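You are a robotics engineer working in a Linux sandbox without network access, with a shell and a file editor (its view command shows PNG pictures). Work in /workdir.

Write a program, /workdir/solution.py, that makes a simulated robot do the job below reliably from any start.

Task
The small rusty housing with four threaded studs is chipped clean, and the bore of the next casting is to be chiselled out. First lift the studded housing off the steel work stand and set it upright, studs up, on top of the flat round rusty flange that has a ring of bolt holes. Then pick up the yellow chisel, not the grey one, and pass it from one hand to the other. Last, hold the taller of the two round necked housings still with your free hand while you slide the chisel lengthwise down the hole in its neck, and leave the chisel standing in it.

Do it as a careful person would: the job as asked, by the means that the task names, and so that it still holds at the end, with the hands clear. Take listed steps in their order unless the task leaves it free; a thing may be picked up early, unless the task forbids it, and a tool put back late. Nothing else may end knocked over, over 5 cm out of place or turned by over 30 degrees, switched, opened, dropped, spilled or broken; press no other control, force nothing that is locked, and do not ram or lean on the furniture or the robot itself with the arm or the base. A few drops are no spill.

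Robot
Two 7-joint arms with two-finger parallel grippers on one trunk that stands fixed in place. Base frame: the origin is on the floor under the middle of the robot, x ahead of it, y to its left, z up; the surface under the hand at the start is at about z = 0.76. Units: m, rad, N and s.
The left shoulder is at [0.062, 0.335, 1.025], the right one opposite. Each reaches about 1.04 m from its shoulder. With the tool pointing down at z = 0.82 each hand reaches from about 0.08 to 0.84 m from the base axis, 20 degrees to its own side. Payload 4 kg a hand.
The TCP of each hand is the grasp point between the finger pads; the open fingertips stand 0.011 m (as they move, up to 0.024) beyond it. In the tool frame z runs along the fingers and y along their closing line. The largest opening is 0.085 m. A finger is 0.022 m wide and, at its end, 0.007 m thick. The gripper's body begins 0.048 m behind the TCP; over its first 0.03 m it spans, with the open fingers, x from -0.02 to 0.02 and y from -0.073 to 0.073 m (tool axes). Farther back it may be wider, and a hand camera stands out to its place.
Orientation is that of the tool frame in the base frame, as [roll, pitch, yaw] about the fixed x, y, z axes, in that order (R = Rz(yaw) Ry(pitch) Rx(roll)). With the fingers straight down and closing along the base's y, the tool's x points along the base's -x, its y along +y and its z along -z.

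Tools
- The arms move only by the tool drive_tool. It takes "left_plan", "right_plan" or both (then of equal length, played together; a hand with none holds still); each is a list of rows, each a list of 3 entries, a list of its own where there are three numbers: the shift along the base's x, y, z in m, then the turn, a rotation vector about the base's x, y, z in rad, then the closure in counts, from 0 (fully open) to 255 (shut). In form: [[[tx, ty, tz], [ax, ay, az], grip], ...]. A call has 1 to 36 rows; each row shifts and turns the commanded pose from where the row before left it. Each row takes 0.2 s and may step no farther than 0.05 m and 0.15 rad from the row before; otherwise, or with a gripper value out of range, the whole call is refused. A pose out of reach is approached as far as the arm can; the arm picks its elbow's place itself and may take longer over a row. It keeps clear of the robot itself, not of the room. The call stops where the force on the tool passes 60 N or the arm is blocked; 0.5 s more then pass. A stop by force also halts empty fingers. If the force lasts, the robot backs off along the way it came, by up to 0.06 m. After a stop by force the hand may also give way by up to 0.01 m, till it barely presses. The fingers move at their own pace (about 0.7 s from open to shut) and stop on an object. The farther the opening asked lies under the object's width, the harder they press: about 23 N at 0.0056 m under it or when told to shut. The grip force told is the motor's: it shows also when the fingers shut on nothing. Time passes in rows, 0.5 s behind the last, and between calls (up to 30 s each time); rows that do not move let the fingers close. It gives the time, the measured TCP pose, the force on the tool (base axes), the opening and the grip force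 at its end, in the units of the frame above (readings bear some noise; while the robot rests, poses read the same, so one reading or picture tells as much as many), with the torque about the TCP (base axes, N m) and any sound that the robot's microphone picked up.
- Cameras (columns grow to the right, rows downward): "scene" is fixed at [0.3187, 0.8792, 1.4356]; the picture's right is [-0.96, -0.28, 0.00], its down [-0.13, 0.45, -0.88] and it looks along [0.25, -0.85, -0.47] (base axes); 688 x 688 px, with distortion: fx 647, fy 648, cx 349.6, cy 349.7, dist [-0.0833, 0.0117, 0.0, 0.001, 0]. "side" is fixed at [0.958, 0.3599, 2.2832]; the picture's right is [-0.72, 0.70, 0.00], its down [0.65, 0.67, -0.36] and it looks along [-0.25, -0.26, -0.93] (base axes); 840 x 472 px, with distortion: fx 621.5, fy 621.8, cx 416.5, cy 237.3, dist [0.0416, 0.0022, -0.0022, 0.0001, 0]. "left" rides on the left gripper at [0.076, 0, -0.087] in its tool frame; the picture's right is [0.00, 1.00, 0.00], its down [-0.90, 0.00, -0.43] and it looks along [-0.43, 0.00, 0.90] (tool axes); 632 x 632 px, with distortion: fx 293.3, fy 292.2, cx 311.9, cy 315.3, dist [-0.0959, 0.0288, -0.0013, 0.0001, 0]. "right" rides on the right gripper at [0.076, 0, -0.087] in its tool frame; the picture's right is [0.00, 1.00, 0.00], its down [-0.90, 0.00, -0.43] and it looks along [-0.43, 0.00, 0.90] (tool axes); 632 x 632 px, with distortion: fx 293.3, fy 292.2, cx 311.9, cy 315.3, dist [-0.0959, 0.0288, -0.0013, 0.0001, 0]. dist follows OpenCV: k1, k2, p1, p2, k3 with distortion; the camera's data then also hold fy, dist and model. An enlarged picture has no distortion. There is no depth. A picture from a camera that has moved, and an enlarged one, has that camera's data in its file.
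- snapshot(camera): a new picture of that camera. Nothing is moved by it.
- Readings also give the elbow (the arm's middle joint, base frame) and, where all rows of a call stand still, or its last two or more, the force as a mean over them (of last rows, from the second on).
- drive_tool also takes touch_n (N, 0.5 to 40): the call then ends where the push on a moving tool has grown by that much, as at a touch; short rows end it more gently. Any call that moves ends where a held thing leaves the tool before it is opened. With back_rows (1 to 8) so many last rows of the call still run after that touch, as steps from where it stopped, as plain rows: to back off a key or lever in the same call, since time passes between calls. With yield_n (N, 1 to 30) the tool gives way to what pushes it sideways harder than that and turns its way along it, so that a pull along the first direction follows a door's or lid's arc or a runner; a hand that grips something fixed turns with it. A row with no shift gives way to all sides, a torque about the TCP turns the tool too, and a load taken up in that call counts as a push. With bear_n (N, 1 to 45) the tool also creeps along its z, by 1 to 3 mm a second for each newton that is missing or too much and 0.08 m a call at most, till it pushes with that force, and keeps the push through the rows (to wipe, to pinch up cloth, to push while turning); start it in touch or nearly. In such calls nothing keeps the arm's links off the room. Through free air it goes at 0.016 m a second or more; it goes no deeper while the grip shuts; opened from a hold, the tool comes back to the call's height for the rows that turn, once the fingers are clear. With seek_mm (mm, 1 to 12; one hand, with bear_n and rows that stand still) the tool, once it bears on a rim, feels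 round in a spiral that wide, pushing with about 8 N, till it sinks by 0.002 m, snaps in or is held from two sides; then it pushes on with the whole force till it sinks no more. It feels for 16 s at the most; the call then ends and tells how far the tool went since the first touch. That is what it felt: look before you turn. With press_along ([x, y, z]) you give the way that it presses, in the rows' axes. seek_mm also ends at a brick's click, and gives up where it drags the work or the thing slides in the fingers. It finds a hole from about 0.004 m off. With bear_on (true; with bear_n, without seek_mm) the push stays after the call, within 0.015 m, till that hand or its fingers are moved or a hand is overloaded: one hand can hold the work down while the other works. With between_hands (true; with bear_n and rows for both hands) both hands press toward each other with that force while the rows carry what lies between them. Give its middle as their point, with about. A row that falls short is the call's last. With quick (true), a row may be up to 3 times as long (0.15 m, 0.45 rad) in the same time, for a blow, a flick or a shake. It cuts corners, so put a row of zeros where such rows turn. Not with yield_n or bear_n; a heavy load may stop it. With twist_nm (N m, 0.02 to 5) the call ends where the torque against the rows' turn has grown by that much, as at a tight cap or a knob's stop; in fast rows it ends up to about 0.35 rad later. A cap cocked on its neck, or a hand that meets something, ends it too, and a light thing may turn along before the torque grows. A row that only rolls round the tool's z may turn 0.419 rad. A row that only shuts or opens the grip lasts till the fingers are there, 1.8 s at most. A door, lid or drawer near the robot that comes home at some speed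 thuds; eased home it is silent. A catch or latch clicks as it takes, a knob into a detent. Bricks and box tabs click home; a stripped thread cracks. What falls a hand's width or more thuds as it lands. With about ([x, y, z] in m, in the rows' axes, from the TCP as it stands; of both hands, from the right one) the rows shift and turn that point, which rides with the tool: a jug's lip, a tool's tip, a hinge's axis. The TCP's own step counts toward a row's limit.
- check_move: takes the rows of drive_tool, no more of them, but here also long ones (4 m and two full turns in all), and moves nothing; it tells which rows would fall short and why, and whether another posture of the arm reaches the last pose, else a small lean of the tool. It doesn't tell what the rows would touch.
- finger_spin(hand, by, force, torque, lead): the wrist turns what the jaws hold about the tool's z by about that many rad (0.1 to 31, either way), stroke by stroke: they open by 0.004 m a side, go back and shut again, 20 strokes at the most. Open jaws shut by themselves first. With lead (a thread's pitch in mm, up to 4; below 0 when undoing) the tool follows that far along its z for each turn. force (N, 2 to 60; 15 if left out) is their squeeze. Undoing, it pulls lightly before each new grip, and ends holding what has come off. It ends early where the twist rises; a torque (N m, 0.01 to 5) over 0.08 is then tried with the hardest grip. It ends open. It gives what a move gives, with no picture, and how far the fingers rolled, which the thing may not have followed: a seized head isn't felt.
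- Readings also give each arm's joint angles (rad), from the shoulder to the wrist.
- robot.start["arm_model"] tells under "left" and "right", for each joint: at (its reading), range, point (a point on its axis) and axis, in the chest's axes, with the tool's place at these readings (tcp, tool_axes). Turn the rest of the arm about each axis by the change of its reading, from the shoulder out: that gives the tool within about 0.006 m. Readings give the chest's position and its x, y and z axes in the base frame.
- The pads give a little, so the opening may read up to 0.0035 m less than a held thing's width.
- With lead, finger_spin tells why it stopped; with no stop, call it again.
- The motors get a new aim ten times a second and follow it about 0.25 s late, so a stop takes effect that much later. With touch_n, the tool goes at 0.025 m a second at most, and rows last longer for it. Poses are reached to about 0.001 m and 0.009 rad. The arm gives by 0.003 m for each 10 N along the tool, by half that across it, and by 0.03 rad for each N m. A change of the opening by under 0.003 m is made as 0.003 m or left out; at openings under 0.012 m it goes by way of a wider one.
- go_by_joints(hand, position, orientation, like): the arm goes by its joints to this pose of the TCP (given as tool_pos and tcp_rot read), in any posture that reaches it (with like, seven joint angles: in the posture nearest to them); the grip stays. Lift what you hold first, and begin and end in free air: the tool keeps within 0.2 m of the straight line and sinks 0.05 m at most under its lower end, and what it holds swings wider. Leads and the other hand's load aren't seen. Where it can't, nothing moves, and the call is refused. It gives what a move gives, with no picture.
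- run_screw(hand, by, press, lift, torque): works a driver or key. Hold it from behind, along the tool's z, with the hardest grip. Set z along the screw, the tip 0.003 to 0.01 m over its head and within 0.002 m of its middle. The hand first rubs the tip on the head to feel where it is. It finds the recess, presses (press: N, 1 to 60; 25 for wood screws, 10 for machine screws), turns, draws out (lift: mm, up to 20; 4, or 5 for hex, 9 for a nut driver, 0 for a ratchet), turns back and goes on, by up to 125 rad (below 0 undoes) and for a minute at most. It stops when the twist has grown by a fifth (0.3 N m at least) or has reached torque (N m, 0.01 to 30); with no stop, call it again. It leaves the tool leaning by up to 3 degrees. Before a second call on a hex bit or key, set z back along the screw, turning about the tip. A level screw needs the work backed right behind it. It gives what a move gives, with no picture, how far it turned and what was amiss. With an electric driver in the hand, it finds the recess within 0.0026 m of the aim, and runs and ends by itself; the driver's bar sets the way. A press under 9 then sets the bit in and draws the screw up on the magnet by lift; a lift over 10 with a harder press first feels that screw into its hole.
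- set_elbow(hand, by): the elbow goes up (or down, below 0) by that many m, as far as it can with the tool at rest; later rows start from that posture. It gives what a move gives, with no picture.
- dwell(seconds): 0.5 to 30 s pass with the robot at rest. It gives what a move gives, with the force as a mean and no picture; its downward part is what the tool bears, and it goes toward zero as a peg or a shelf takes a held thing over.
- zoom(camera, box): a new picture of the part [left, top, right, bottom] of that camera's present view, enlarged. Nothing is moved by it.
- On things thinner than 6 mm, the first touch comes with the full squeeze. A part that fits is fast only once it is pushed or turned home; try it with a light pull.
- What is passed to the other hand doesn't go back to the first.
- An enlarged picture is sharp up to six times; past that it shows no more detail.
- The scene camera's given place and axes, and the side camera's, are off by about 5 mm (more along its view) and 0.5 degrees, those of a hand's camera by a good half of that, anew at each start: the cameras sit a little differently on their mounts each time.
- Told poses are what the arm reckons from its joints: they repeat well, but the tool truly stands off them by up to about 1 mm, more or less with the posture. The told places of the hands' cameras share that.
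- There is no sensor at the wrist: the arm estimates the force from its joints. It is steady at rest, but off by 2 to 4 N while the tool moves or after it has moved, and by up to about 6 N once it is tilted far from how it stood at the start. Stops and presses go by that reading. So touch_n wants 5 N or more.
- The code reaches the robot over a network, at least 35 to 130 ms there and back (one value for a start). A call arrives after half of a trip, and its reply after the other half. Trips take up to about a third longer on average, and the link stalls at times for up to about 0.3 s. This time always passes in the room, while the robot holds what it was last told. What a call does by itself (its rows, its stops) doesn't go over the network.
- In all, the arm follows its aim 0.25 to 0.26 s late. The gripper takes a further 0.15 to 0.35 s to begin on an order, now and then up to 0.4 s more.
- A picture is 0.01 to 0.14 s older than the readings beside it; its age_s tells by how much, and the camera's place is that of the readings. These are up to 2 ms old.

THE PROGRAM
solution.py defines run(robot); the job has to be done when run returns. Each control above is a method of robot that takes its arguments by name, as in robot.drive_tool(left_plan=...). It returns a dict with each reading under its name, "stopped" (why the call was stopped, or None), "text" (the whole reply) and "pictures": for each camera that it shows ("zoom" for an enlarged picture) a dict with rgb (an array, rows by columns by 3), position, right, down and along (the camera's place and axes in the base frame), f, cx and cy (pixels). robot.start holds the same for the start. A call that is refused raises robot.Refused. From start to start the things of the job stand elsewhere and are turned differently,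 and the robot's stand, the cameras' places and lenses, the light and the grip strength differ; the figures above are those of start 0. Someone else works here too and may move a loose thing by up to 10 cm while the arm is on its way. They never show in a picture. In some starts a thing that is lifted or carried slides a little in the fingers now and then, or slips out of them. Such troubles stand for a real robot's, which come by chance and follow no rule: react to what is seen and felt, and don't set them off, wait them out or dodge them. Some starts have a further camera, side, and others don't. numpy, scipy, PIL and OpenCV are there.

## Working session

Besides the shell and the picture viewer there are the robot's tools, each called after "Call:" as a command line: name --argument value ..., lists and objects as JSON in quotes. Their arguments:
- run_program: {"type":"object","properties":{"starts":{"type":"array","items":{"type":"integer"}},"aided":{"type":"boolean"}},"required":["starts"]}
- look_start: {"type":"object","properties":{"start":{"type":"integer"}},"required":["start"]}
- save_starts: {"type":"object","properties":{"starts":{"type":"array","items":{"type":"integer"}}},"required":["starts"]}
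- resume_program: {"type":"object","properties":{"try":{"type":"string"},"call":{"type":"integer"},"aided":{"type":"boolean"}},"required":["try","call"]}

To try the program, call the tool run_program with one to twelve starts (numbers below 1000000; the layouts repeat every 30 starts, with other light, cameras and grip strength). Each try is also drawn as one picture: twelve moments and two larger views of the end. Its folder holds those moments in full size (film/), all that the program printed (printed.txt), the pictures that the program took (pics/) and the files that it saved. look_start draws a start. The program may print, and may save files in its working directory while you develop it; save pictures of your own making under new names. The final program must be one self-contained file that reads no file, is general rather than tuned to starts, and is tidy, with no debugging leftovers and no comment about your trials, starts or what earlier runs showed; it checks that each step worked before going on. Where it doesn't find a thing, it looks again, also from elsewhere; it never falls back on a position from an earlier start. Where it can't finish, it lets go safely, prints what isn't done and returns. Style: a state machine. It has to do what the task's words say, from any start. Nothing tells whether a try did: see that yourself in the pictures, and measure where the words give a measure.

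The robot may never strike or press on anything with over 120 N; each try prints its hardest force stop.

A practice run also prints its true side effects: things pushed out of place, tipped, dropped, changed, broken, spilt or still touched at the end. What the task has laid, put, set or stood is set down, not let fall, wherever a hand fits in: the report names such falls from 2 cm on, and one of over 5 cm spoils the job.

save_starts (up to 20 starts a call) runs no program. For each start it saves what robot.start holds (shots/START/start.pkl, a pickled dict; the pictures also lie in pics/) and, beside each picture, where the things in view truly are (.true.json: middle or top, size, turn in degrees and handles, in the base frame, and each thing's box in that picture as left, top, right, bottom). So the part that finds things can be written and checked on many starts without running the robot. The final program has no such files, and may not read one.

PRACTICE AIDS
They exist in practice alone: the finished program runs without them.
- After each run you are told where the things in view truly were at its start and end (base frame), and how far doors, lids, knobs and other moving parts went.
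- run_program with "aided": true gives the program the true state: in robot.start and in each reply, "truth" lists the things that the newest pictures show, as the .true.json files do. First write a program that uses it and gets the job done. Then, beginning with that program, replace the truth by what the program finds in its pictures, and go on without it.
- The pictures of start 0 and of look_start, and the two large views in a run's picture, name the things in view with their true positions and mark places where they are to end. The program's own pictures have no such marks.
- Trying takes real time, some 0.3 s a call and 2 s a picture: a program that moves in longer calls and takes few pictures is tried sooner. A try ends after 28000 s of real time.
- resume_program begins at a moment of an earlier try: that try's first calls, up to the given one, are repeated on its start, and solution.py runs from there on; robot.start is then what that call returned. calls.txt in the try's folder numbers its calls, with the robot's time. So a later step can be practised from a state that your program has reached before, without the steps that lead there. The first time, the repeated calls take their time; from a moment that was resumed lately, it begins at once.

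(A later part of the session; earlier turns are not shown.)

```bash
cd /workdir && free -m; cat /sys/fs/cgroup/memory.max /sys/fs/cgroup/memory.peak /sys/fs/cgroup/memory.events 2>/dev/null; Q=1 ./lg 011_start13 '== grip_housing' 75; grep -n 'e\[' runs/011_start13/log.txt | sed -n 20,30p | cut -c1-220
```

```text
               total        used        free      shared  buff/cache   available
Mem:            3984         338        3372          13         497        3646
Swap:              0           0           0
== grip_housing
#13 27.8 drive[1] right [0.437,-0.368,1.168] F[0.7,2.8,-0.7] w0.0853 q[-0.3,-0.2,0.0,1.8,-0.3,1.1,0.4]  
#14 31.4 go_by right [0.807,-0.077,1.168] F[0.8,4.6,-3.1] w0.0853 q[0.2,0.6,0.0,1.0,-0.6,0.8,0.5]  
#16 37.0 go_by right [0.77,0.012,1.169] F[0.0,1.9,-4.2] w0.0853 q[0.6,0.6,0.0,1.0,0.6,0.8,-0.5]  
   find_housing -> [0.878 0.004 1.038] z[0.39 0.1  0.92] s2.39 | true [0.872,0.003,1.022] y-87.0 t25 
#18 45.4 go_by right [0.74,-0.033,1.139] F[0.1,5.0,-3.5] w0.0853 q[1.2,0.7,1.2,1.6,1.4,-0.4,-0.3]  
#19 47.1 drive[1] right [0.74,-0.032,1.14] F[0.0,5.1,-3.4] w0.026 q[1.2,0.7,1.2,1.6,1.4,-0.4,-0.3]  
#20 49.0 drive[5] right [0.79,-0.016,1.072] F[-1.6,4.4,-2.8] w0.026 q[1.1,0.9,1.2,1.5,1.1,-0.5,-0.2]  
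   refine housing [0.885 0.005 1.037] z[0.39 0.1  0.92] s1.62
#22 53.0 drive[11] touch right [0.839,-0.003,1.052] F[-1.5,6.0,-2.9] w0.026 q[1.0,1.0,1.1,1.3,1.1,-0.4,-0.3]  
#23 54.7 drive[1] right [0.839,-0.002,1.051] F[0.3,7.0,-1.5] w0.0088 q[1.0,1.0,1.1,1.3,1.2,-0.4,-0.3]  
== lift_housing
#24 56.8 drive[6] right [0.82,-0.009,1.092] F[0.6,4.9,-12.5] w0.0088 q[1.0,0.9,1.1,1.4,1.3,-0.4,-0.4]  
#25 59.3 drive[4] right [0.764,-0.032,1.107] F[1.5,5.0,-12.6] w0.0088 q[1.1,0.8,1.2,1.6,1.2,-0.4,-0.2]  
#26 63.1 drive[7] right [0.6,-0.04,1.108] F[0.4,4.4,-11.6] w0.0088 q[1.7,1.4,1.9,1.9,1.6,-0.4,-1.4]  
== set_housing
#27 67.2 drive[14] right [0.577,-0.421,0.999] F[-3.3,5.0,-10.1] w0.0088 q[1.1,1.6,1.9,2.5,0.7,-1.0,-0.5]  
   find_flange -> [ 0.694 -0.461  0.79 ] z[0. 0. 1.] s1.28 | true [0.693,-0.461,0.775] y-82.0 t0 
#29 70.4 drive[6] right [0.656,-0.433,0.891] F[-2.5,5.7,-10.0] w0.0088 q[1.1,2.1,1.5,2.2,0.0,-0.6,-0.5]  stopped in row 6 (right hand): the arm was blocked (forearm on something ou
PRINT set_housing: the right arm stopped in row 6 (right hand): the arm was blocked (forearm on something outside); the commanded pose is now the measured one
== recover
== set_housing
#30 72.3 drive[5] right [0.576,-0.424,1.001] F[-2.3,3.2,-11.5] w0.0092 q[1.1,1.5,1.8,2.5,0.6,-0.9,-0.3]  
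#31 73.8 dwell right [0.576,-0.423,1.001] F[-2.4,3.4,-11.7] w0.0092 q[1.1,1.5,1.8,2.5,0.6,-0.9,-0.3]  
   find_flange -> [ 0.694 -0.461  0.79 ] z[0. 0. 1.] s1.28 | true [0.693,-0.461,0.775] y-82.0 t0 
#33 77.0 drive[6] right [0.661,-0.435,0.878] F[-2.8,3.9,-10.7] w0.0115 q[1.1,2.0,1.5,2.2,-0.1,-0.6,-0.4]  
   refine housing [ 0.725 -0.458  0.883] z[-0.   -0.01  1.  ] s0.43
   sight_housing -> None held [(([ 0.695,-0.461, 0.882]),([-0.  ,-0.01, 1.  ]),'in tool',([-0.006, 0.004, 0.042]),([-0., 1.,-0.]))] | true [0.712,-0.465,0.853] y-129.0 t17
#35 79.4 drive[3] right [0.662,-0.44,0.865] F[-4.1,5.2,-4.8] w0.0115 q[1.1,2.0,1.4,2.1,-0.2,-0.5,-0.3]  stopped in row 3 (right hand): the arm was blocked (forearm on something ou
PRINT set_housing: the right arm stopped in row 3 (right hand): the arm was blocked (forearm on something outside); the commanded pose is now the measured one
== recover
== set_housing
#36 81.7 drive[6] right [0.577,-0.422,0.998] F[-1.7,4.4,-12.1] w0.0115 q[1.1,1.3,1.7,2.5,0.5,-0.8,-0.1]  
   find_flange -> [ 0.694 -0.461  0.79 ] z[0. 0. 1.] s1.27 | true [0.693,-0.461,0.775] y-82.0 t0 
#38 84.8 drive[6] right [0.656,-0.433,0.889] F[-3.5,4.3,-1.4] w0.0 q[1.1,2.0,1.5,2.2,-0.2,-0.6,-0.3]  stopped in row 6 (right hand): the held thing left the tool; the commanded 
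PRINT set_housing: the housing slipped out of the right hand
== recover
#39 87.1 drive[1] right [0.655,-0.433,0.888] F[-3.5,4.8,-2.1] w0.0248 q[1.1,2.0,1.5,2.2,-0.2,-0.6,-0.3]  
#40 89.0 drive[6] right [0.567,-0.384,0.89] F[-2.0,2.7,-3.1] w0.0248 q[1.4,2.0,1.3,2.4,-0.2,-0.6,-0.3]  
#41 91.8 drive[6] right [0.568,-0.383,1.1] F[-2.8,3.6,-3.6] w0.0248 q[1.3,1.3,1.8,2.5,0.4,-0.7,0.0]  
== survey
#42 95.7 go_by left [0.561,0.2,1.245] F[0.9,0.1,-0.3] w0.0853 q[0.2,-0.0,-0.1,1.6,0.1,0.8,-0.1]  
#44 98.8 go_by left [0.454,0.296,1.244] F[1.9,0.2,0.1] w0.0853 q[0.1,-0.3,0.0,1.7,-0.0,1.1,0.0]  
#46 103.1 go_by left [0.41,0.503,1.198] F[1.1,0.1,1.2] w0.0853 q[-1.0,-0.2,0.0,1.8,-0.7,1.2,0.9]  
#48 111.3 go_by right [0.615,-0.128,1.245] F[0.3,2.6,-2.3] w0.0248 q[0.5,0.2,0.0,1.3,0.2,1.0,-0.2]  
#50 113.8 go_by right [0.483,-0.161,1.247] F[1.4,2.1,-1.8] w0.0248 q[0.6,-0.0,-0.0,1.4,0.4,1.2,-0.5]  
#52 117.2 go_by right [0.437,-0.339,1.197] F[0.7,2.1,-0.5] w0.0248 q[-0.1,-0.2,0.0,1.7,-0.1,1.2,0.1]  
   find_mouths -> [0.606 0.36  0.829] z[0. 0. 1.] s2.94 ; [0.745 0.312 0.879] z[0. 0. 1.] s2.80 | true [0.744,0.313,0.819] y-65.0 t0 
   find_flange -> None | true [0.693,-0.461,0.775] y-82.0 t0 
   find_housing -> [0.962 0.047 0.992] z[0.58 0.14 0.8 ] s1.92 | true [0.721,-0.468,0.839] y-109.0 t76 
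   find_stand -> [0.877 0.041 0.955] z[0. 0. 1.] s1.43 | true [0.87,0.042,0.892] y-75.0 t0 
   find_flat_chisel -> [ 0.446 -0.368  0.771] z[ 0.49 -0.87 -0.  ] s2.61 | true [0.444,-0.368,0.771] y-62.0 t0 
== survey
#54 152.6 go_by left [0.646,0.127,1.186] F[2.1,-0.7,1.1] w0.0853 q[0.4,0.3,-0.0,1.3,0.3,1.0,-0.3]  
#56 155.8 go_by left [0.513,0.227,1.187] F[0.7,0.3,-0.1] w0.0853 q[0.4,-0.0,-0.0,1.6,0.3,1.1,-0.4]  
#58 159.2 go_by left [0.48,0.422,1.135] F[1.4,-1.6,0.0] w0.0853 q[-0.3,-0.1,0.0,1.9,-0.2,0.8,0.2]  
#60 162.5 go_by right [0.699,-0.2,1.185] F[-0.1,3.4,-0.9] w0.0248 q[0.1,0.4,-0.0,1.1,-0.2,1.0,0.2]  
#62 164.9 go_by right [0.565,-0.234,1.187] F[1.4,3.1,-0.3] w0.0248 q[0.2,0.1,0.0,1.4,-0.0,1.1,0.0]  
#64 168.1 go_by right [0.461,-0.399,1.141] F[1.6,3.8,-0.9] w0.0248 q[-0.5,-0.0,0.0,1.7,-0.4,1.1,0.6]  
   find_mouths -> [0.606 0.359 0.83 ] z[0. 0. 1.] s2.96 ; [0.745 0.312 0.88 ] z[0. 0. 1.] s2.83 | true [0.744,0.313,0.819] y-65.0 t0 
   find_flange -> None | true [0.693,-0.461,0.775] y-82.0 t0 
   find_housing -> None | true [0.721,-0.468,0.839] y-109.0 t76 
   find_flat_chisel -> [ 0.444 -0.365  0.771] z[ 0.49 -0.87 -0.  ] s1.69 | true [0.444,-0.368,0.771] y-62.0 t0 
== survey
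#66 196.2 go_by left [0.622,0.166,1.214] F[1.0,-0.1,0.0] w0.0853 q[0.3,0.2,-0.1,1.4,0.2,0.9,-0.2]  
#68 198.7 go_by left [0.488,0.267,1.215] F[0.9,-1.0,-0.1] w0.0853 q[0.2,-0.1,-0.0,1.6,0.1,1.1,-0.2]  
#70 202.5 go_by left [0.455,0.462,1.166] F[0.2,-0.5,-0.8] w0.0853 q[-0.6,-0.2,0.0,1.8,-0.5,1.0,0.6]  
#72 206.1 go_by right [0.674,-0.16,1.214] F[-0.3,2.4,-1.8] w0.0248 q[0.2,0.3,-0.0,1.1,-0.0,1.0,0.0]  
#74 208.6 go_by right [0.541,-0.194,1.217] F[0.7,3.4,-0.7] w0.0248 q[0.4,0.1,-0.0,1.4,0.2,1.2,-0.2]  
#76 212.2 go_by right [0.437,-0.368,1.167] F[1.5,2.5,-0.9] w0.0248 q[-0.3,-0.2,0.0,1.8,-0.3,1.1,0.4]  
   find_mouths -> [0.606 0.359 0.83 ] z[0. 0. 1.] s2.94 ; [0.745 0.312 0.88 ] z[0. 0. 1.] s2.81 | true [0.744,0.313,0.819] y-65.0 t0 
   find_flange -> [ 0.694 -0.461  0.79 ] z[0. 0. 1.] s1.17 | true [0.693,-0.461,0.775] y-82.0 t0 
   find_housing -> [0.785 0.055 0.971] z[0.82 0.24 0.52] s1.47 | true [0.721,-0.468,0.839] y-109.0 t76 
   find_stand -> [0.876 0.041 0.955] z[0. 0. 1.] s1.19 | true [0.87,0.042,0.892] y-75.0 t0 
   find_flat_chisel -> [ 0.445 -0.366  0.771] z[ 0.49 -0.87  0.  ] s1.83 | true [0.444,-0.368,0.771] y-62.0 t0 
47:#30 72.3 drive[5] right [0.576, -0.424, 1.001] F[-2.3, 3.2, -11.5] w0.0092 q[1.1, 1.5, 1.8, 2.5, 0.6, -0.9, -0.3] e[0.26, 0.04, 1.06]  
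48:#31 73.8 dwell right [0.576, -0.423, 1.001] F[-2.4, 3.4, -11.7] w0.0092 q[1.1, 1.5, 1.8, 2.5, 0.6, -0.9, -0.3] e[0.26, 0.04, 1.06]  
51:#33 77.0 drive[6] right [0.661, -0.435, 0.878] F[-2.8, 3.9, -10.7] w0.0115 q[1.1, 2.0, 1.5, 2.2, -0.1, -0.6, -0.4] e[0.25, -0.01, 0.83]  
55:#35 79.4 drive[3] right [0.662, -0.44, 0.865] F[-4.1, 5.2, -4.8] w0.0115 q[1.1, 2.0, 1.4, 2.1, -0.2, -0.5, -0.3] e[0.25, -0.01, 0.83]  stopped in row 3 (right hand): the arm was blocked (forearm on something ou
59:#36 81.7 drive[6] right [0.577, -0.422, 0.998] F[-1.7, 4.4, -12.1] w0.0115 q[1.1, 1.3, 1.7, 2.5, 0.5, -0.8, -0.1] e[0.25, 0.03, 1.12]  
62:#38 84.8 drive[6] right [0.656, -0.433, 0.889] F[-3.5, 4.3, -1.4] w0.0 q[1.1, 2.0, 1.5, 2.2, -0.2, -0.6, -0.3] e[0.25, 0.0, 0.85]  stopped in row 6 (right hand): the held thing left the tool; the commanded 
65:#39 87.1 drive[1] right [0.655, -0.433, 0.888] F[-3.5, 4.8, -2.1] w0.0248 q[1.1, 2.0, 1.5, 2.2, -0.2, -0.6, -0.3] e[0.25, 0.0, 0.85]  
66:#40 89.0 drive[6] right [0.567, -0.384, 0.89] F[-2.0, 2.7, -3.1] w0.0248 q[1.4, 2.0, 1.3, 2.4, -0.2, -0.6, -0.3] e[0.15, 0.04, 0.86]  
67:#41 91.8 drive[6] right [0.568, -0.383, 1.1] F[-2.8, 3.6, -3.6] w0.0248 q[1.3, 1.3, 1.8, 2.5, 0.4, -0.7, 0.0] e[0.18, 0.06, 1.12]  
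69:#42 95.7 go_by left [0.561, 0.2, 1.245] F[0.9, 0.1, -0.3] w0.0853 q[0.2, -0.0, -0.1, 1.6, 0.1, 0.8, -0.1] e[0.04, 0.34, 1.44]  
71:#44 98.8 go_by left [0.454, 0.296, 1.244] F[1.9, 0.2, 0.1] w0.0853 q[0.1, -0.3, 0.0, 1.7, -0.0, 1.1, 0.0] e[-0.05, 0.34, 1.43]  
```

```bash
cd /workdir && ./lg 011_start15 '== lift_housing' 32; echo; ./lg 011_start18 '== lift_housing' 75
```

```text
== lift_housing
#24 54.3 drive[6] right [0.818,0.095,1.089] F[-1.6,-0.2,-6.6] w0.0087  
#25 55.8 dwell right [0.818,0.095,1.09] F[-1.7,-0.2,-6.6] w0.0087  
#26 58.2 drive[4] right [0.766,0.066,1.105] F[-1.2,-0.4,-5.9] w0.0087  
#27 60.9 drive[7] right [0.62,-0.04,1.105] F[0.0,-1.7,-6.0] w0.0087  
== set_housing
#28 64.1 drive[11] right [0.574,-0.316,1.0] F[-0.4,-0.8,-5.7] w0.0087  
   find_flange -> [ 0.691 -0.357  0.79 ] z[0. 0. 1.] s1.20 | true [0.693,-0.361,0.775] y-82.0 t0 
#30 67.3 drive[6] right [0.658,-0.33,0.879] F[-0.2,-1.4,-5.7] w0.0087  
   refine housing [ 0.742 -0.41   0.883] z[ 0.   -0.01  1.  ] s0.69
   sight_housing -> None held [(([ 0.742,-0.41 , 0.883]),([ 0.  ,-0.01, 1.  ]),'in tool',([-0.026, 0.005, 0.113]),([-0.01, 1.  , 0.01]))] | true [0.698,-0.361,0.867] y-128.0 t1
#32 71.2 drive[8] right [0.608,-0.28,0.854] F[-0.1,-1.1,-4.9] w0.0087  
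#33 74.4 drive[14] touch right [0.607,-0.28,0.838] F[-0.9,-1.1,-1.0] w0.0087  TOUCH12
#34 75.9 drive[1] right [0.607,-0.28,0.838] F[-1.4,-2.5,2.0] w0.026  
#35 77.3 drive[3] right [0.568,-0.258,0.837] F[0.1,-0.9,-1.5] w0.0264  
#36 80.1 drive[5] right [0.551,-0.247,0.997] F[0.7,-1.1,0.6] w0.0256  
== check_housing
#37 82.2 drive[1] right [0.551,-0.247,0.996] F[-0.2,-1.3,1.4] w0.0851  
#38 83.7 drive[3] right [0.55,-0.246,1.1] F[0.4,-2.0,1.0] w0.0851  
#39 90.7 go_by right [0.554,-0.391,1.09] F[-0.2,0.0,1.4] w0.0851  
#41 98.1 go_by right [0.579,-0.279,1.091] F[-1.0,-1.3,0.1] w0.0851  
   find_housing -> None | true [0.569,-0.221,0.797] y-147.0 t0 
== check_housing
#43 101.8 drive[1] right [0.579,-0.279,1.091] F[-1.0,-1.3,0.1] w0.0851  
#44 108.0 go_by right [0.498,-0.362,1.121] F[0.4,-0.7,0.5] w0.0851  
#46 115.7 go_by right [0.523,-0.244,1.125] F[-0.4,-1.7,1.2] w0.0851  
   find_housing -> None | true [0.569,-0.221,0.797] y-147.0 t0 
== check_housing
#48 120.2 drive[1] right [0.523,-0.244,1.125] F[-0.4,-1.6,1.1] w0.0851  
#49 128.3 go_by right [0.579,-0.399,1.06] F[-0.3,0.9,1.1] w0.0851  
#51 135.2 go_by right [0.604,-0.317,1.059] F[0.2,-1.2,1.5] w0.0851  
   find_housing -> None | true [0.569,-0.221,0.797] y-147.0 t0 

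== lift_housing
#24 61.0 drive[6] right [0.87,0.044,1.093] F[2.3,-0.7,-14.5] w0.009  
#25 62.6 drive[4] right [0.815,0.018,1.107] F[1.3,0.3,-13.6] w0.009  
#26 65.0 drive[7] right [0.62,-0.04,1.108] F[2.9,-3.5,-13.4] w0.009  
== set_housing
#27 68.3 drive[12] right [0.626,-0.369,0.999] F[2.5,-3.0,-14.5] w0.009  
   find_flange -> [ 0.742 -0.408  0.79 ] z[0. 0. 1.] s1.38 | true [0.743,-0.411,0.775] y-82.0 t0 
#29 71.5 drive[6] right [0.71,-0.382,0.878] F[2.2,-4.1,-13.4] w0.009  
   refine housing [ 0.758 -0.429  0.882] z[-0.01  0.    1.  ] s0.74
   sight_housing -> None held [(([ 0.758,-0.429, 0.882]),([-0.01, 0.  , 1.  ]),'in tool',([-0.017, 0.005, 0.065]),([-0.  , 1.  ,-0.01]))] | true [0.743,-0.409,0.866] y-135.0 t1
#31 74.3 drive[4] right [0.694,-0.361,0.855] F[3.8,-4.3,-13.2] w0.009  
#32 77.5 drive[14] touch right [0.695,-0.361,0.838] F[2.5,-3.5,-7.1] w0.009  TOUCH11
#33 80.1 drive[1] right [0.695,-0.36,0.838] F[2.1,-1.8,-4.2] w0.0265  
#34 81.7 drive[3] right [0.656,-0.338,0.837] F[4.1,-4.2,-6.3] w0.0265  
#35 83.7 drive[5] right [0.638,-0.328,0.997] F[4.4,-2.1,-5.6] w0.0265  
== check_housing
#36 85.7 drive[1] right [0.638,-0.328,0.997] F[4.8,-2.5,-6.1] w0.0846  
#37 87.4 drive[3] right [0.638,-0.329,1.101] F[2.9,-1.1,-5.4] w0.0846  
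#38 92.8 go_by right [0.602,-0.414,1.09] F[2.2,0.2,-5.3] w0.0846  
#40 99.2 go_by right [0.634,-0.322,1.091] F[2.3,-1.9,-4.4] w0.0846  
   find_housing -> [ 0.728 -0.386  0.846] z[0.01 0.01 1.  ] s2.22 | true [0.728,-0.388,0.827] y-135.0 t0 
== grip_housing
#42 103.9 drive[1] right [0.634,-0.322,1.091] F[2.3,-1.9,-4.4] w0.0846  
#43 108.3 go_by right [0.608,-0.405,0.987] F[1.9,-2.0,-4.9] w0.0846  
#45 116.0 go_by right [0.615,-0.316,0.99] F[2.9,-2.8,-3.6] w0.0846  
   find_housing -> [ 0.728 -0.386  0.843] z[-0.01  0.02  1.  ] s1.83 | true [0.728,-0.388,0.827] y-135.0 t0 
#47 123.0 go_by right [0.583,-0.293,0.875] F[4.1,-3.4,-7.6] w0.0846  
#48 125.2 drive[1] right [0.583,-0.293,0.875] F[4.0,-3.5,-7.7] w0.0261  
#49 127.0 drive[5] right [0.648,-0.331,0.836] F[2.0,-3.4,-5.6] w0.0261  
   refine housing [ 0.732 -0.39   0.842] z[-0.01  0.02  1.  ] s1.34
#51 131.1 drive[11] touch right [0.695,-0.36,0.837] F[1.8,-3.2,-4.5] w0.0261  
#52 132.6 drive[1] right [0.695,-0.36,0.838] F[2.5,-3.4,-2.9] w0.009  
== lift_housing
#53 134.7 drive[6] right [0.664,-0.342,0.866] F[3.4,-3.1,-13.7] w0.009  
#54 136.6 drive[4] right [0.605,-0.34,0.882] F[2.7,-4.0,-15.1] w0.009  
#55 139.6 drive[11] right [0.62,-0.04,0.882] F[3.2,-3.7,-14.2] w0.009  
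== set_housing
#56 143.1 drive[12] right [0.624,-0.369,0.999] F[3.6,-3.0,-14.1] w0.009  
   find_flange -> [ 0.742 -0.408  0.79 ] z[0. 0. 1.] s1.36 | true [0.743,-0.411,0.775] y-82.0 t0 
#58 146.6 drive[6] right [0.711,-0.383,0.879] F[1.4,-3.2,-13.8] w0.009  
   refine housing [ 0.759 -0.433  0.883] z[0.   0.01 1.  ] s0.71
   sight_housing -> None held [(([ 0.759,-0.433, 0.883]),([0.  ,0.01,1.  ]),'in tool',([-0.02 , 0.004, 0.066]),([ 0.01, 1.  ,-0.01]))] | true [0.744,-0.41,0.867] y-135.0 t1
#60 149.4 drive[4] right [0.695,-0.358,0.854] F[2.8,-3.9,-14.3] w0.009  
#61 152.4 drive[14] touch right [0.695,-0.358,0.838] F[4.0,-2.8,-9.0] w0.009  TOUCH11
#62 153.9 drive[1] right [0.695,-0.358,0.838] F[4.0,-3.6,-6.6] w0.0265  
#63 155.3 drive[3] right [0.656,-0.335,0.838] F[3.5,-3.3,-5.6] w0.0265  
#64 157.5 drive[5] right [0.638,-0.325,0.999] F[2.9,-2.2,-5.7] w0.0265  
== check_housing
#65 159.3 drive[1] right [0.639,-0.325,0.998] F[1.7,-2.3,-5.0] w0.085  
#66 160.9 drive[3] right [0.639,-0.326,1.101] F[2.7,-1.5,-6.3] w0.085  
#67 165.9 go_by right [0.547,-0.404,1.122] F[1.5,-1.5,-4.1] w0.085  
#69 176.4 go_by right [0.579,-0.287,1.124] F[2.4,-3.8,-5.0] w0.085  
   find_housing -> [ 0.728 -0.384  0.845] z[-0.02  0.01  1.  ] s2.23 | true [0.728,-0.386,0.827] y-135.0 t0 
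== grip_housing
#71 180.1 drive[1] right [0.579,-0.287,1.124] F[2.5,-3.7,-5.0] w0.085  
#72 184.5 go_by right [0.638,-0.402,0.961] F[2.0,0.6,-5.7] w0.085  
#74 192.6 go_by right [0.645,-0.342,0.961] F[0.6,-2.4,-4.5] w0.085  
   find_housing -> [ 0.729 -0.385  0.844] z[0.01 0.   1.  ] s1.88 | true [0.728,-0.386,0.827] y-135.0 t0 
#76 205.7 go_by right [0.583,-0.295,0.881] F[2.5,-4.5,-6.2] w0.085  
#77 207.4 drive[1] right [0.583,-0.295,0.88] F[2.5,-4.3,-6.3] w0.0257  
#78 209.3 drive[5] right [0.648,-0.333,0.84] F[2.9,-3.4,-4.7] w0.0257  
   refine housing [ 0.761 -0.393  0.844] z[0.01 0.   1.  ] s0.99
#80 211.0 drive[1] right [0.647,-0.332,0.84] F[3.0,-3.2,-4.5] w0.0257  
#81 212.7 drive[4] right [0.592,-0.3,0.841] F[2.7,-4.0,-5.6] w0.0257  
#82 214.5 drive[4] right [0.592,-0.3,0.965] F[2.9,-3.7,-7.8] w0.0257  
== grip_housing
#83 216.3 drive[1] right [0.592,-0.3,0.964] F[3.9,-3.4,-5.6] w0.085  
#84 222.8 go_by right [0.63,-0.404,0.972] F[1.2,-0.6,-4.8] w0.085  
#86 231.0 go_by right [0.636,-0.329,0.974] F[3.8,-1.3,-4.3] w0.085  
   find_housing -> [ 0.691 -0.406  0.844] z[0.01 0.01 1.  ] s1.77 | true [0.691,-0.409,0.827] y-96.0 t0 
#89 238.6 go_by right [0.579,-0.358,0.975] F[1.1,0.0,-3.0] w0.085  
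PRINT grip_housing: go_by_joints was refused: it found no way there; nothing moved
== recover
#91 240.1 drive[1] right [0.579,-0.358,0.974] F[1.1,-0.1,-2.9] w0.085  
#92 241.9 drive[5] right [0.535,-0.356,1.066] F[1.1,0.2,-3.9] w0.085  
```

```bash
cd /workdir && cat /tmp/v.py; C=2 Z=632 python3 /tmp/v.py 011_start6 30 28 011_start15 31 011_start13 34
```

```text
exec(open('/workdir/dev/vt.py').read())
items=[]
for a in sys.argv[1:]:
    if 'start' in a: S=shots(a); run=a; continue
    for s in S:
        if s['call']==int(a): items.append((f"{run[4:]} {s['tag']} {s['cam']} #{s['call']}",mk(s).rgb))
sheet(items,int(os.environ.get('C',3)),int(os.environ.get('Z',480)))
```

View /workdir/view/a.png

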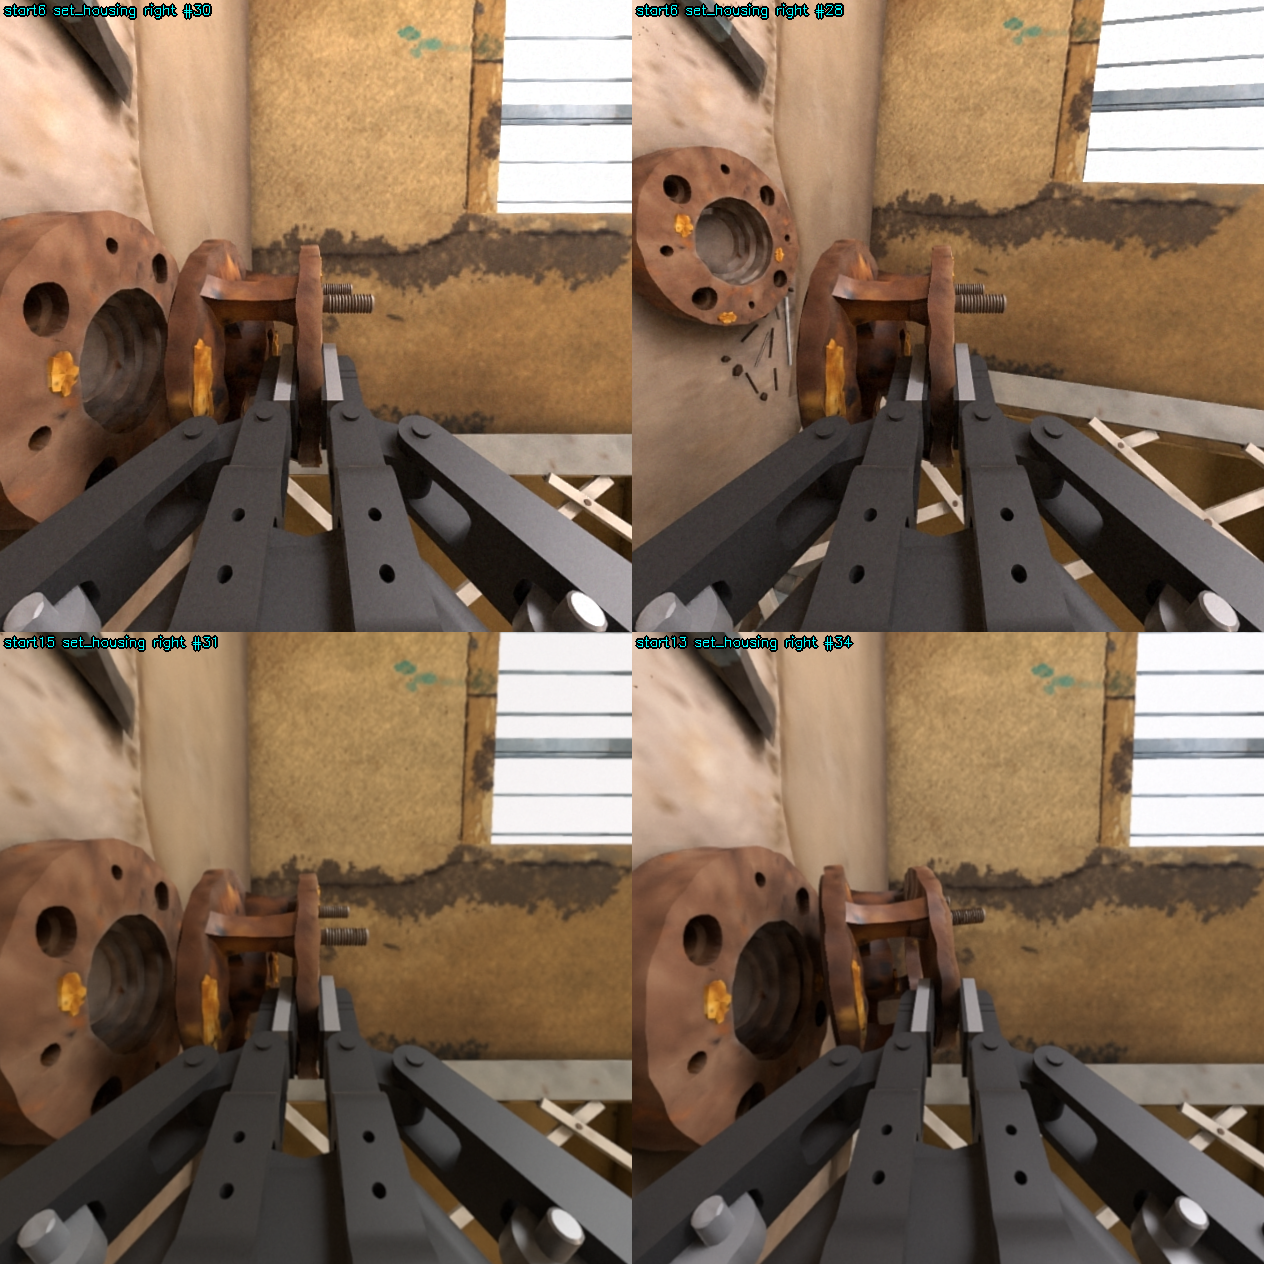

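```bash
cd /workdir && Q=1 ./lg 011_start10 '== pass_chisel' 100
```

```text
== pass_chisel
#87 205.5 drive[1] left [0.455,0.463,1.166] F[-1.5,3.1,1.0] w0.0851 q[-0.6,-0.2,0.0,1.8,-0.5,1.0,0.6]  
#88 212.1 go_by left [0.472,0.137,1.057] F[0.4,4.3,0.5] w0.0851 q[-0.0,0.1,0.0,2.4,1.2,-0.8,-0.6]  
   sight_chisel -> True held [(([0.55 ,0.06 ,0.947]),([-0.01,-0.01,-1.  ]),'in tool',([-0.   ,-0.   , 0.015]),([-1.  , 0.  ,-0.01]))] | true [0.549,0.061,0.944] y35.0 t90
#91 215.5 drive[1] left [0.472,0.138,1.057] F[0.5,4.3,0.6] w0.0505 q[-0.0,0.1,0.0,2.4,1.2,-0.8,-0.6]  
#92 217.2 drive[3] left [0.52,0.092,1.037] F[-0.8,4.3,-0.3] w0.0505 q[0.1,0.2,-0.1,2.3,1.1,-0.6,-0.7]  
#93 220.4 drive[11] touch left [0.551,0.06,1.011] F[-2.8,3.5,-0.1] w0.0505 q[0.2,0.3,-0.1,2.2,0.9,-0.6,-0.5]  
#94 222.5 drive[1] left [0.551,0.061,1.012] F[-0.6,3.4,-0.1] w0.0217 q[0.2,0.3,-0.1,2.2,0.9,-0.6,-0.6]  
#95 224.1 drive[1] right [0.54,0.05,0.948] F[-1.6,-2.1,0.9] w0.0604 q[0.2,1.1,-0.4,2.3,0.3,-1.6,0.4]  
#96 225.5 drive[3] right [0.508,0.018,0.947] F[-1.2,-2.0,-2.6] w0.0604 q[0.2,1.1,-0.4,2.4,0.4,-1.7,0.5]  
== hold_casting
#97 227.7 drive[3] left [0.551,0.06,1.086] F[-0.1,4.6,-4.6] w0.0217 q[0.1,0.2,-0.2,2.1,1.4,-0.4,-1.0]  
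#98 230.7 drive[14] left [0.654,0.352,1.085] F[-1.1,3.8,1.1] w0.0 q[-0.4,0.5,0.1,1.7,1.9,-1.1,-1.2]  HEARD : thud
stopped in ro stopped in row 12 (left hand): the held thing left the tool; the commanded 
PRINT hold_casting: the chisel slipped out of the left hand
== recover
#99 232.9 drive[1] left [0.654,0.352,1.086] F[-2.8,2.2,0.3] w0.0247 q[-0.4,0.5,0.1,1.7,1.9,-1.1,-1.2]  
#100 234.8 drive[5] left [0.592,0.413,1.136] F[1.8,3.2,-0.9] w0.0247 q[-0.6,0.4,0.1,1.6,2.0,-1.3,-1.2]  
#101 236.4 drive[1] right [0.508,0.018,0.947] F[-1.1,-2.3,-2.7] w0.0851 q[0.2,1.1,-0.4,2.4,0.4,-1.7,0.5]  
#102 238.2 drive[6] right [0.48,-0.01,0.948] F[-0.5,-2.4,-1.9] w0.0851 q[-0.0,1.2,-0.6,2.5,0.5,-1.8,0.8] OUT-OF-REACH 
#103 239.6 dwell right [0.48,-0.01,0.948] F[-0.7,-2.1,-1.9] w0.0851 q[-0.0,1.2,-0.6,2.5,0.5,-1.8,0.8]  
#104 242.8 drive[4] right [0.482,-0.009,0.966] F[-1.2,-2.6,-0.6] w0.0851 q[-0.4,1.9,-1.5,2.5,0.2,-1.4,1.8] OUT-OF-REACH 
#105 244.3 dwell right [0.482,-0.009,0.966] F[-1.3,-2.6,-0.7] w0.0851 q[-0.4,1.9,-1.5,2.5,0.2,-1.4,1.8]  
== find_chisel
#106 245.3 drive[4] right [0.483,-0.008,0.977] F[-0.4,-0.6,-0.5] w0.0851 q[-0.4,1.9,-1.5,2.5,0.2,-1.4,1.8] OUT-OF-REACH 
#107 246.8 dwell right [0.483,-0.008,0.977] F[-0.4,-0.7,-0.4] w0.0851 q[-0.4,1.9,-1.5,2.5,0.2,-1.4,1.8]  
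#108 250.7 go_by right [0.541,-0.027,1.045] F[0.1,-1.8,-1.7] w0.0851 q[-0.7,1.2,-1.3,2.3,0.4,-0.6,1.2]  stopped (right hand): the arm was blocked; the commanded pose is now the me
PRINT find_chisel: the right arm stopped (right hand): the arm was blocked; the commanded pose is now the measured one
== recover
#109 251.7 drive[1] right [0.54,-0.027,1.045] F[-0.1,-1.8,-1.6] w0.0851 q[-0.7,1.2,-1.3,2.3,0.4,-0.6,1.2]  
#110 253.6 drive[5] right [0.487,-0.111,1.05] F[-1.5,-2.0,-0.4] w0.0851 q[-1.0,1.2,-1.4,2.4,0.5,-0.5,1.2]  
#111 254.9 drive[2] right [0.488,-0.111,1.1] F[-1.4,-4.7,-0.5] w0.0851 q[-1.0,1.1,-1.5,2.4,0.5,-0.4,1.1]  
== find_chisel
#112 263.1 go_by right [0.437,-0.368,1.167] F[-0.9,-2.0,0.8] w0.0851 q[-0.3,-0.2,0.0,1.8,-0.3,1.1,0.4]  
#113 265.5 drive[1] left [0.592,0.413,1.136] F[0.6,4.1,-2.0] w0.0847 q[-0.6,0.4,0.1,1.6,2.0,-1.3,-1.2]  
#114 273.2 go_by left [0.569,0.247,1.129] F[1.1,1.8,2.5] w0.0847 q[0.4,0.2,-0.0,1.6,0.6,1.0,-0.7]  
#116 278.7 go_by left [0.562,0.45,1.129] F[0.6,1.3,1.1] w0.0847 q[-0.5,0.2,0.1,1.6,-0.6,1.0,0.7]  
   find_flat_chisel -> [0.708 0.428 0.771] z[-0.57 -0.82 -0.  ] s2.38 | true [0.701,0.427,0.796] y-130.0 t109 
   find_propped_chisel -> [0.705 0.434 0.799] z[-0.61 -0.73  0.3 ] s3.13 | true [0.701,0.427,0.796] y-130.0 t109 
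   find_loose_chisel -> [0.705 0.434 0.799] z[-0.61 -0.73  0.3 ] s3.13 | true [0.701,0.427,0.796] y-130.0 t109 
#118 288.8 go_by left [0.588,0.503,1.128] F[-0.8,2.8,1.0] w0.0847 q[-0.6,0.2,0.0,1.6,-0.6,0.9,0.7]  
#120 293.1 go_by left [0.715,0.356,1.134] F[-1.0,2.7,2.6] w0.0847 q[0.1,0.6,0.0,0.8,0.3,1.4,-0.2]  
   find_flat_chisel -> [0.707 0.425 0.771] z[-0.57 -0.82 -0.  ] s3.10 | true [0.701,0.427,0.796] y-130.0 t109 
   find_propped_chisel -> [0.704 0.431 0.796] z[-0.62 -0.74  0.27] s3.28 | true [0.701,0.427,0.796] y-130.0 t109 
   find_loose_chisel -> [0.704 0.431 0.796] z[-0.62 -0.74  0.27] s3.28 | true [0.701,0.427,0.796] y-130.0 t109 
== grip_chisel
#122 315.1 go_by left [0.657,0.477,1.1] F[-0.5,0.6,-0.1] w0.0847 q[-0.3,0.7,0.0,0.7,-0.2,1.7,-0.6]  
#123 316.8 drive[1] left [0.658,0.477,1.1] F[-0.5,1.3,0.0] w0.0448 q[-0.3,0.7,0.0,0.7,-0.2,1.7,-0.6]  
#124 318.9 drive[6] left [0.735,0.501,0.882] F[0.8,1.7,2.4] w0.0448 q[-0.3,1.0,0.0,0.8,-0.2,1.3,-0.5]  
   refind_chisel -> [0.702 0.427 0.796] z[-0.61 -0.75  0.27] s3.54 | true [0.701,0.427,0.796] y-130.0 t109 
#126 322.0 drive[3] left [0.737,0.491,0.829] F[-0.8,1.0,1.5] w0.0448 q[-0.3,1.1,0.0,0.8,-0.2,1.2,-0.5]  
#127 324.5 drive[8] touch left [0.745,0.485,0.791] F[-0.9,1.9,1.8] w0.0448 q[-0.3,1.1,0.0,0.8,-0.2,1.1,-0.5]  
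   refind_chisel -> [0.718 0.448 0.79 ] z[-0.53 -0.8  -0.27] s2.75 | true [0.701,0.427,0.796] y-130.0 t109 
#129 327.0 drive[1] left [0.745,0.485,0.791] F[-1.0,1.9,1.7] w0.0448 q[-0.3,1.1,0.0,0.8,-0.2,1.1,-0.5]  
#130 329.1 drive[6] left [0.729,0.5,0.89] F[0.4,0.5,0.3] w0.0448 q[-0.3,1.0,0.0,0.8,-0.2,1.3,-0.6]  
== find_chisel
#131 331.1 drive[6] left [0.662,0.477,1.101] F[0.9,1.3,1.0] w0.0448 q[-0.3,0.7,0.0,0.6,-0.2,1.7,-0.6]  
#132 332.7 drive[1] left [0.663,0.477,1.1] F[-0.3,1.1,1.4] w0.0847 q[-0.3,0.7,0.0,0.6,-0.2,1.7,-0.6]  
#133 336.7 go_by left [0.573,0.344,1.156] F[-0.5,2.8,2.8] w0.0847 q[0.1,0.0,-0.0,1.7,0.5,0.8,-0.6]  
#135 342.2 go_by left [0.542,0.52,1.158] F[-0.9,3.1,-0.1] w0.0847 q[-0.6,0.1,0.1,1.6,-0.7,1.0,0.8]  
   find_flat_chisel -> [0.707 0.427 0.771] z[-0.6 -0.8 -0. ] s2.52 | true [0.701,0.427,0.796] y-130.0 t109 
   find_propped_chisel -> [0.704 0.433 0.8  ] z[-0.61 -0.73  0.3 ] s3.27 | true [0.701,0.427,0.796] y-130.0 t109 
   find_loose_chisel -> [0.704 0.433 0.8  ] z[-0.61 -0.73  0.3 ] s3.27 | true [0.701,0.427,0.796] y-130.0 t109 
#137 369.6 go_by left [0.587,0.502,1.127] F[-1.6,2.8,2.0] w0.0847 q[-0.6,0.2,-0.0,1.6,-0.6,0.9,0.7]  
#139 374.3 go_by left [0.715,0.355,1.135] F[0.0,1.2,1.8] w0.0847 q[0.1,0.6,0.0,0.8,0.3,1.4,-0.2]  
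   find_flat_chisel -> [0.707 0.425 0.771] z[-0.57 -0.82 -0.  ] s2.85 | true [0.701,0.427,0.796] y-130.0 t109 
   find_propped_chisel -> [0.704 0.432 0.796] z[-0.61 -0.74  0.29] s3.32 | true [0.701,0.427,0.796] y-130.0 t109 
   find_loose_chisel -> [0.704 0.432 0.796] z[-0.61 -0.74  0.29] s3.32 | true [0.701,0.427,0.796] y-130.0 t109 
== grip_chisel
#141 395.3 go_by left [0.658,0.478,1.1] F[0.6,0.5,1.3] w0.0847 q[-0.3,0.7,0.0,0.6,-0.2,1.7,-0.6]  
#142 397.0 drive[1] left [0.658,0.477,1.1] F[0.6,0.4,1.4] w0.0448 q[-0.3,0.7,0.0,0.6,-0.2,1.7,-0.6]  
#143 399.2 drive[6] left [0.735,0.503,0.879] F[-0.3,2.3,0.8] w0.0448 q[-0.3,1.0,0.0,0.7,-0.2,1.3,-0.6]  
   refind_chisel -> [0.701 0.427 0.796] z[-0.61 -0.74  0.29] s3.57 | true [0.701,0.427,0.796] y-130.0 t109 
#145 402.1 drive[3] left [0.739,0.491,0.831] F[-0.4,0.3,1.6] w0.0448 q[-0.3,1.1,0.0,0.8,-0.2,1.2,-0.6]  
#146 404.7 drive[9] touch left [0.744,0.484,0.791] F[-0.2,1.0,1.3] w0.0448 q[-0.3,1.1,0.0,0.8,-0.2,1.1,-0.6]  
   refind_chisel -> [0.724 0.458 0.796] z[0.5  0.82 0.29] s2.99 | true [0.701,0.427,0.796] y-130.0 t109 
#148 407.0 drive[1] left [0.744,0.484,0.791] F[-0.8,1.3,1.7] w0.0448 q[-0.3,1.1,0.0,0.8,-0.2,1.1,-0.6]  
#149 409.2 drive[6] left [0.73,0.5,0.889] F[-0.9,0.5,1.1] w0.0448 q[-0.3,1.0,0.0,0.8,-0.2,1.3,-0.6]  
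== find_chisel
#150 411.2 drive[6] left [0.654,0.474,1.1] F[1.3,1.1,1.7] w0.0448 q[-0.3,0.7,0.0,0.7,-0.2,1.7,-0.6]  
#151 412.9 drive[1] left [0.655,0.474,1.1] F[-0.9,1.6,2.7] w0.0847 q[-0.3,0.7,0.0,0.7,-0.2,1.7,-0.6]  
#152 416.4 go_by left [0.652,0.275,1.104] F[-1.9,3.7,3.7] w0.0847 q[0.4,0.4,0.0,1.3,0.7,1.1,-0.7]  
#154 421.3 go_by left [0.622,0.474,1.098] F[-1.4,2.9,2.2] w0.0847 q[-0.4,0.3,-0.0,1.5,-0.4,0.9,0.4]  
   find_flat_chisel -> [0.706 0.427 0.771] z[-0.59 -0.81  0.  ] s2.40 | true [0.701,0.427,0.796] y-130.0 t109 
   find_propped_chisel -> [0.705 0.433 0.798] z[-0.61 -0.73  0.31] s2.98 | true [0.701,0.427,0.796] y-130.0 t109 
   find_loose_chisel -> [0.705 0.433 0.798] z[-0.61 -0.73  0.31] s2.98 | true [0.701,0.427,0.796] y-130.0 t109 
#156 431.3 go_by left [0.588,0.502,1.129] F[0.6,3.3,1.4] w0.0847 q[-0.6,0.2,-0.0,1.6,-0.6,0.9,0.7]  
#158 435.4 go_by left [0.716,0.354,1.135] F[0.0,2.7,3.0] w0.0847 q[0.1,0.6,0.0,0.8,0.3,1.4,-0.2]  
   find_flat_chisel -> [0.707 0.425 0.771] z[-0.58 -0.82  0.  ] s3.02 | true [0.701,0.427,0.796] y-130.0 t109 
   find_propped_chisel -> [0.704 0.432 0.796] z[-0.61 -0.74  0.28] s3.35 | true [0.701,0.427,0.796] y-130.0 t109 
   find_loose_chisel -> [0.704 0.432 0.796] z[-0.61 -0.74  0.28] s3.35 | true [0.701,0.427,0.796] y-130.0 t109 
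== grip_chisel
#160 453.7 go_by left [0.658,0.478,1.1] F[0.6,1.3,1.8] w0.0847 q[-0.3,0.7,0.0,0.7,-0.2,1.7,-0.6]  
#161 455.4 drive[1] left [0.658,0.477,1.1] F[-0.6,0.9,1.9] w0.0448 q[-0.3,0.7,0.0,0.6,-0.2,1.7,-0.6]  
#162 458.1 drive[6] left [0.735,0.502,0.881] F[0.9,-0.1,2.3] w0.0448 q[-0.3,1.0,0.0,0.8,-0.2,1.3,-0.6]  
   refind_chisel -> [0.701 0.427 0.796] z[-0.61 -0.74  0.28] s3.57 | true [0.701,0.427,0.796] y-130.0 t109 
#164 461.5 drive[3] left [0.738,0.492,0.829] F[-0.9,0.2,1.7] w0.0448 q[-0.3,1.1,0.0,0.8,-0.2,1.2,-0.6]  
#165 464.0 drive[8] touch left [0.745,0.485,0.792] F[0.3,0.3,2.4] w0.0448 q[-0.3,1.1,0.0,0.8,-0.2,1.1,-0.6]  
   refind_chisel -> [0.724 0.458 0.796] z[0.5  0.82 0.28] s3.00 | true [0.701,0.427,0.796] y-130.0 t109 
#167 465.9 drive[1] left [0.744,0.485,0.792] F[0.2,0.2,2.3] w0.0448 q[-0.3,1.1,0.0,0.8,-0.2,1.1,-0.6]  
```

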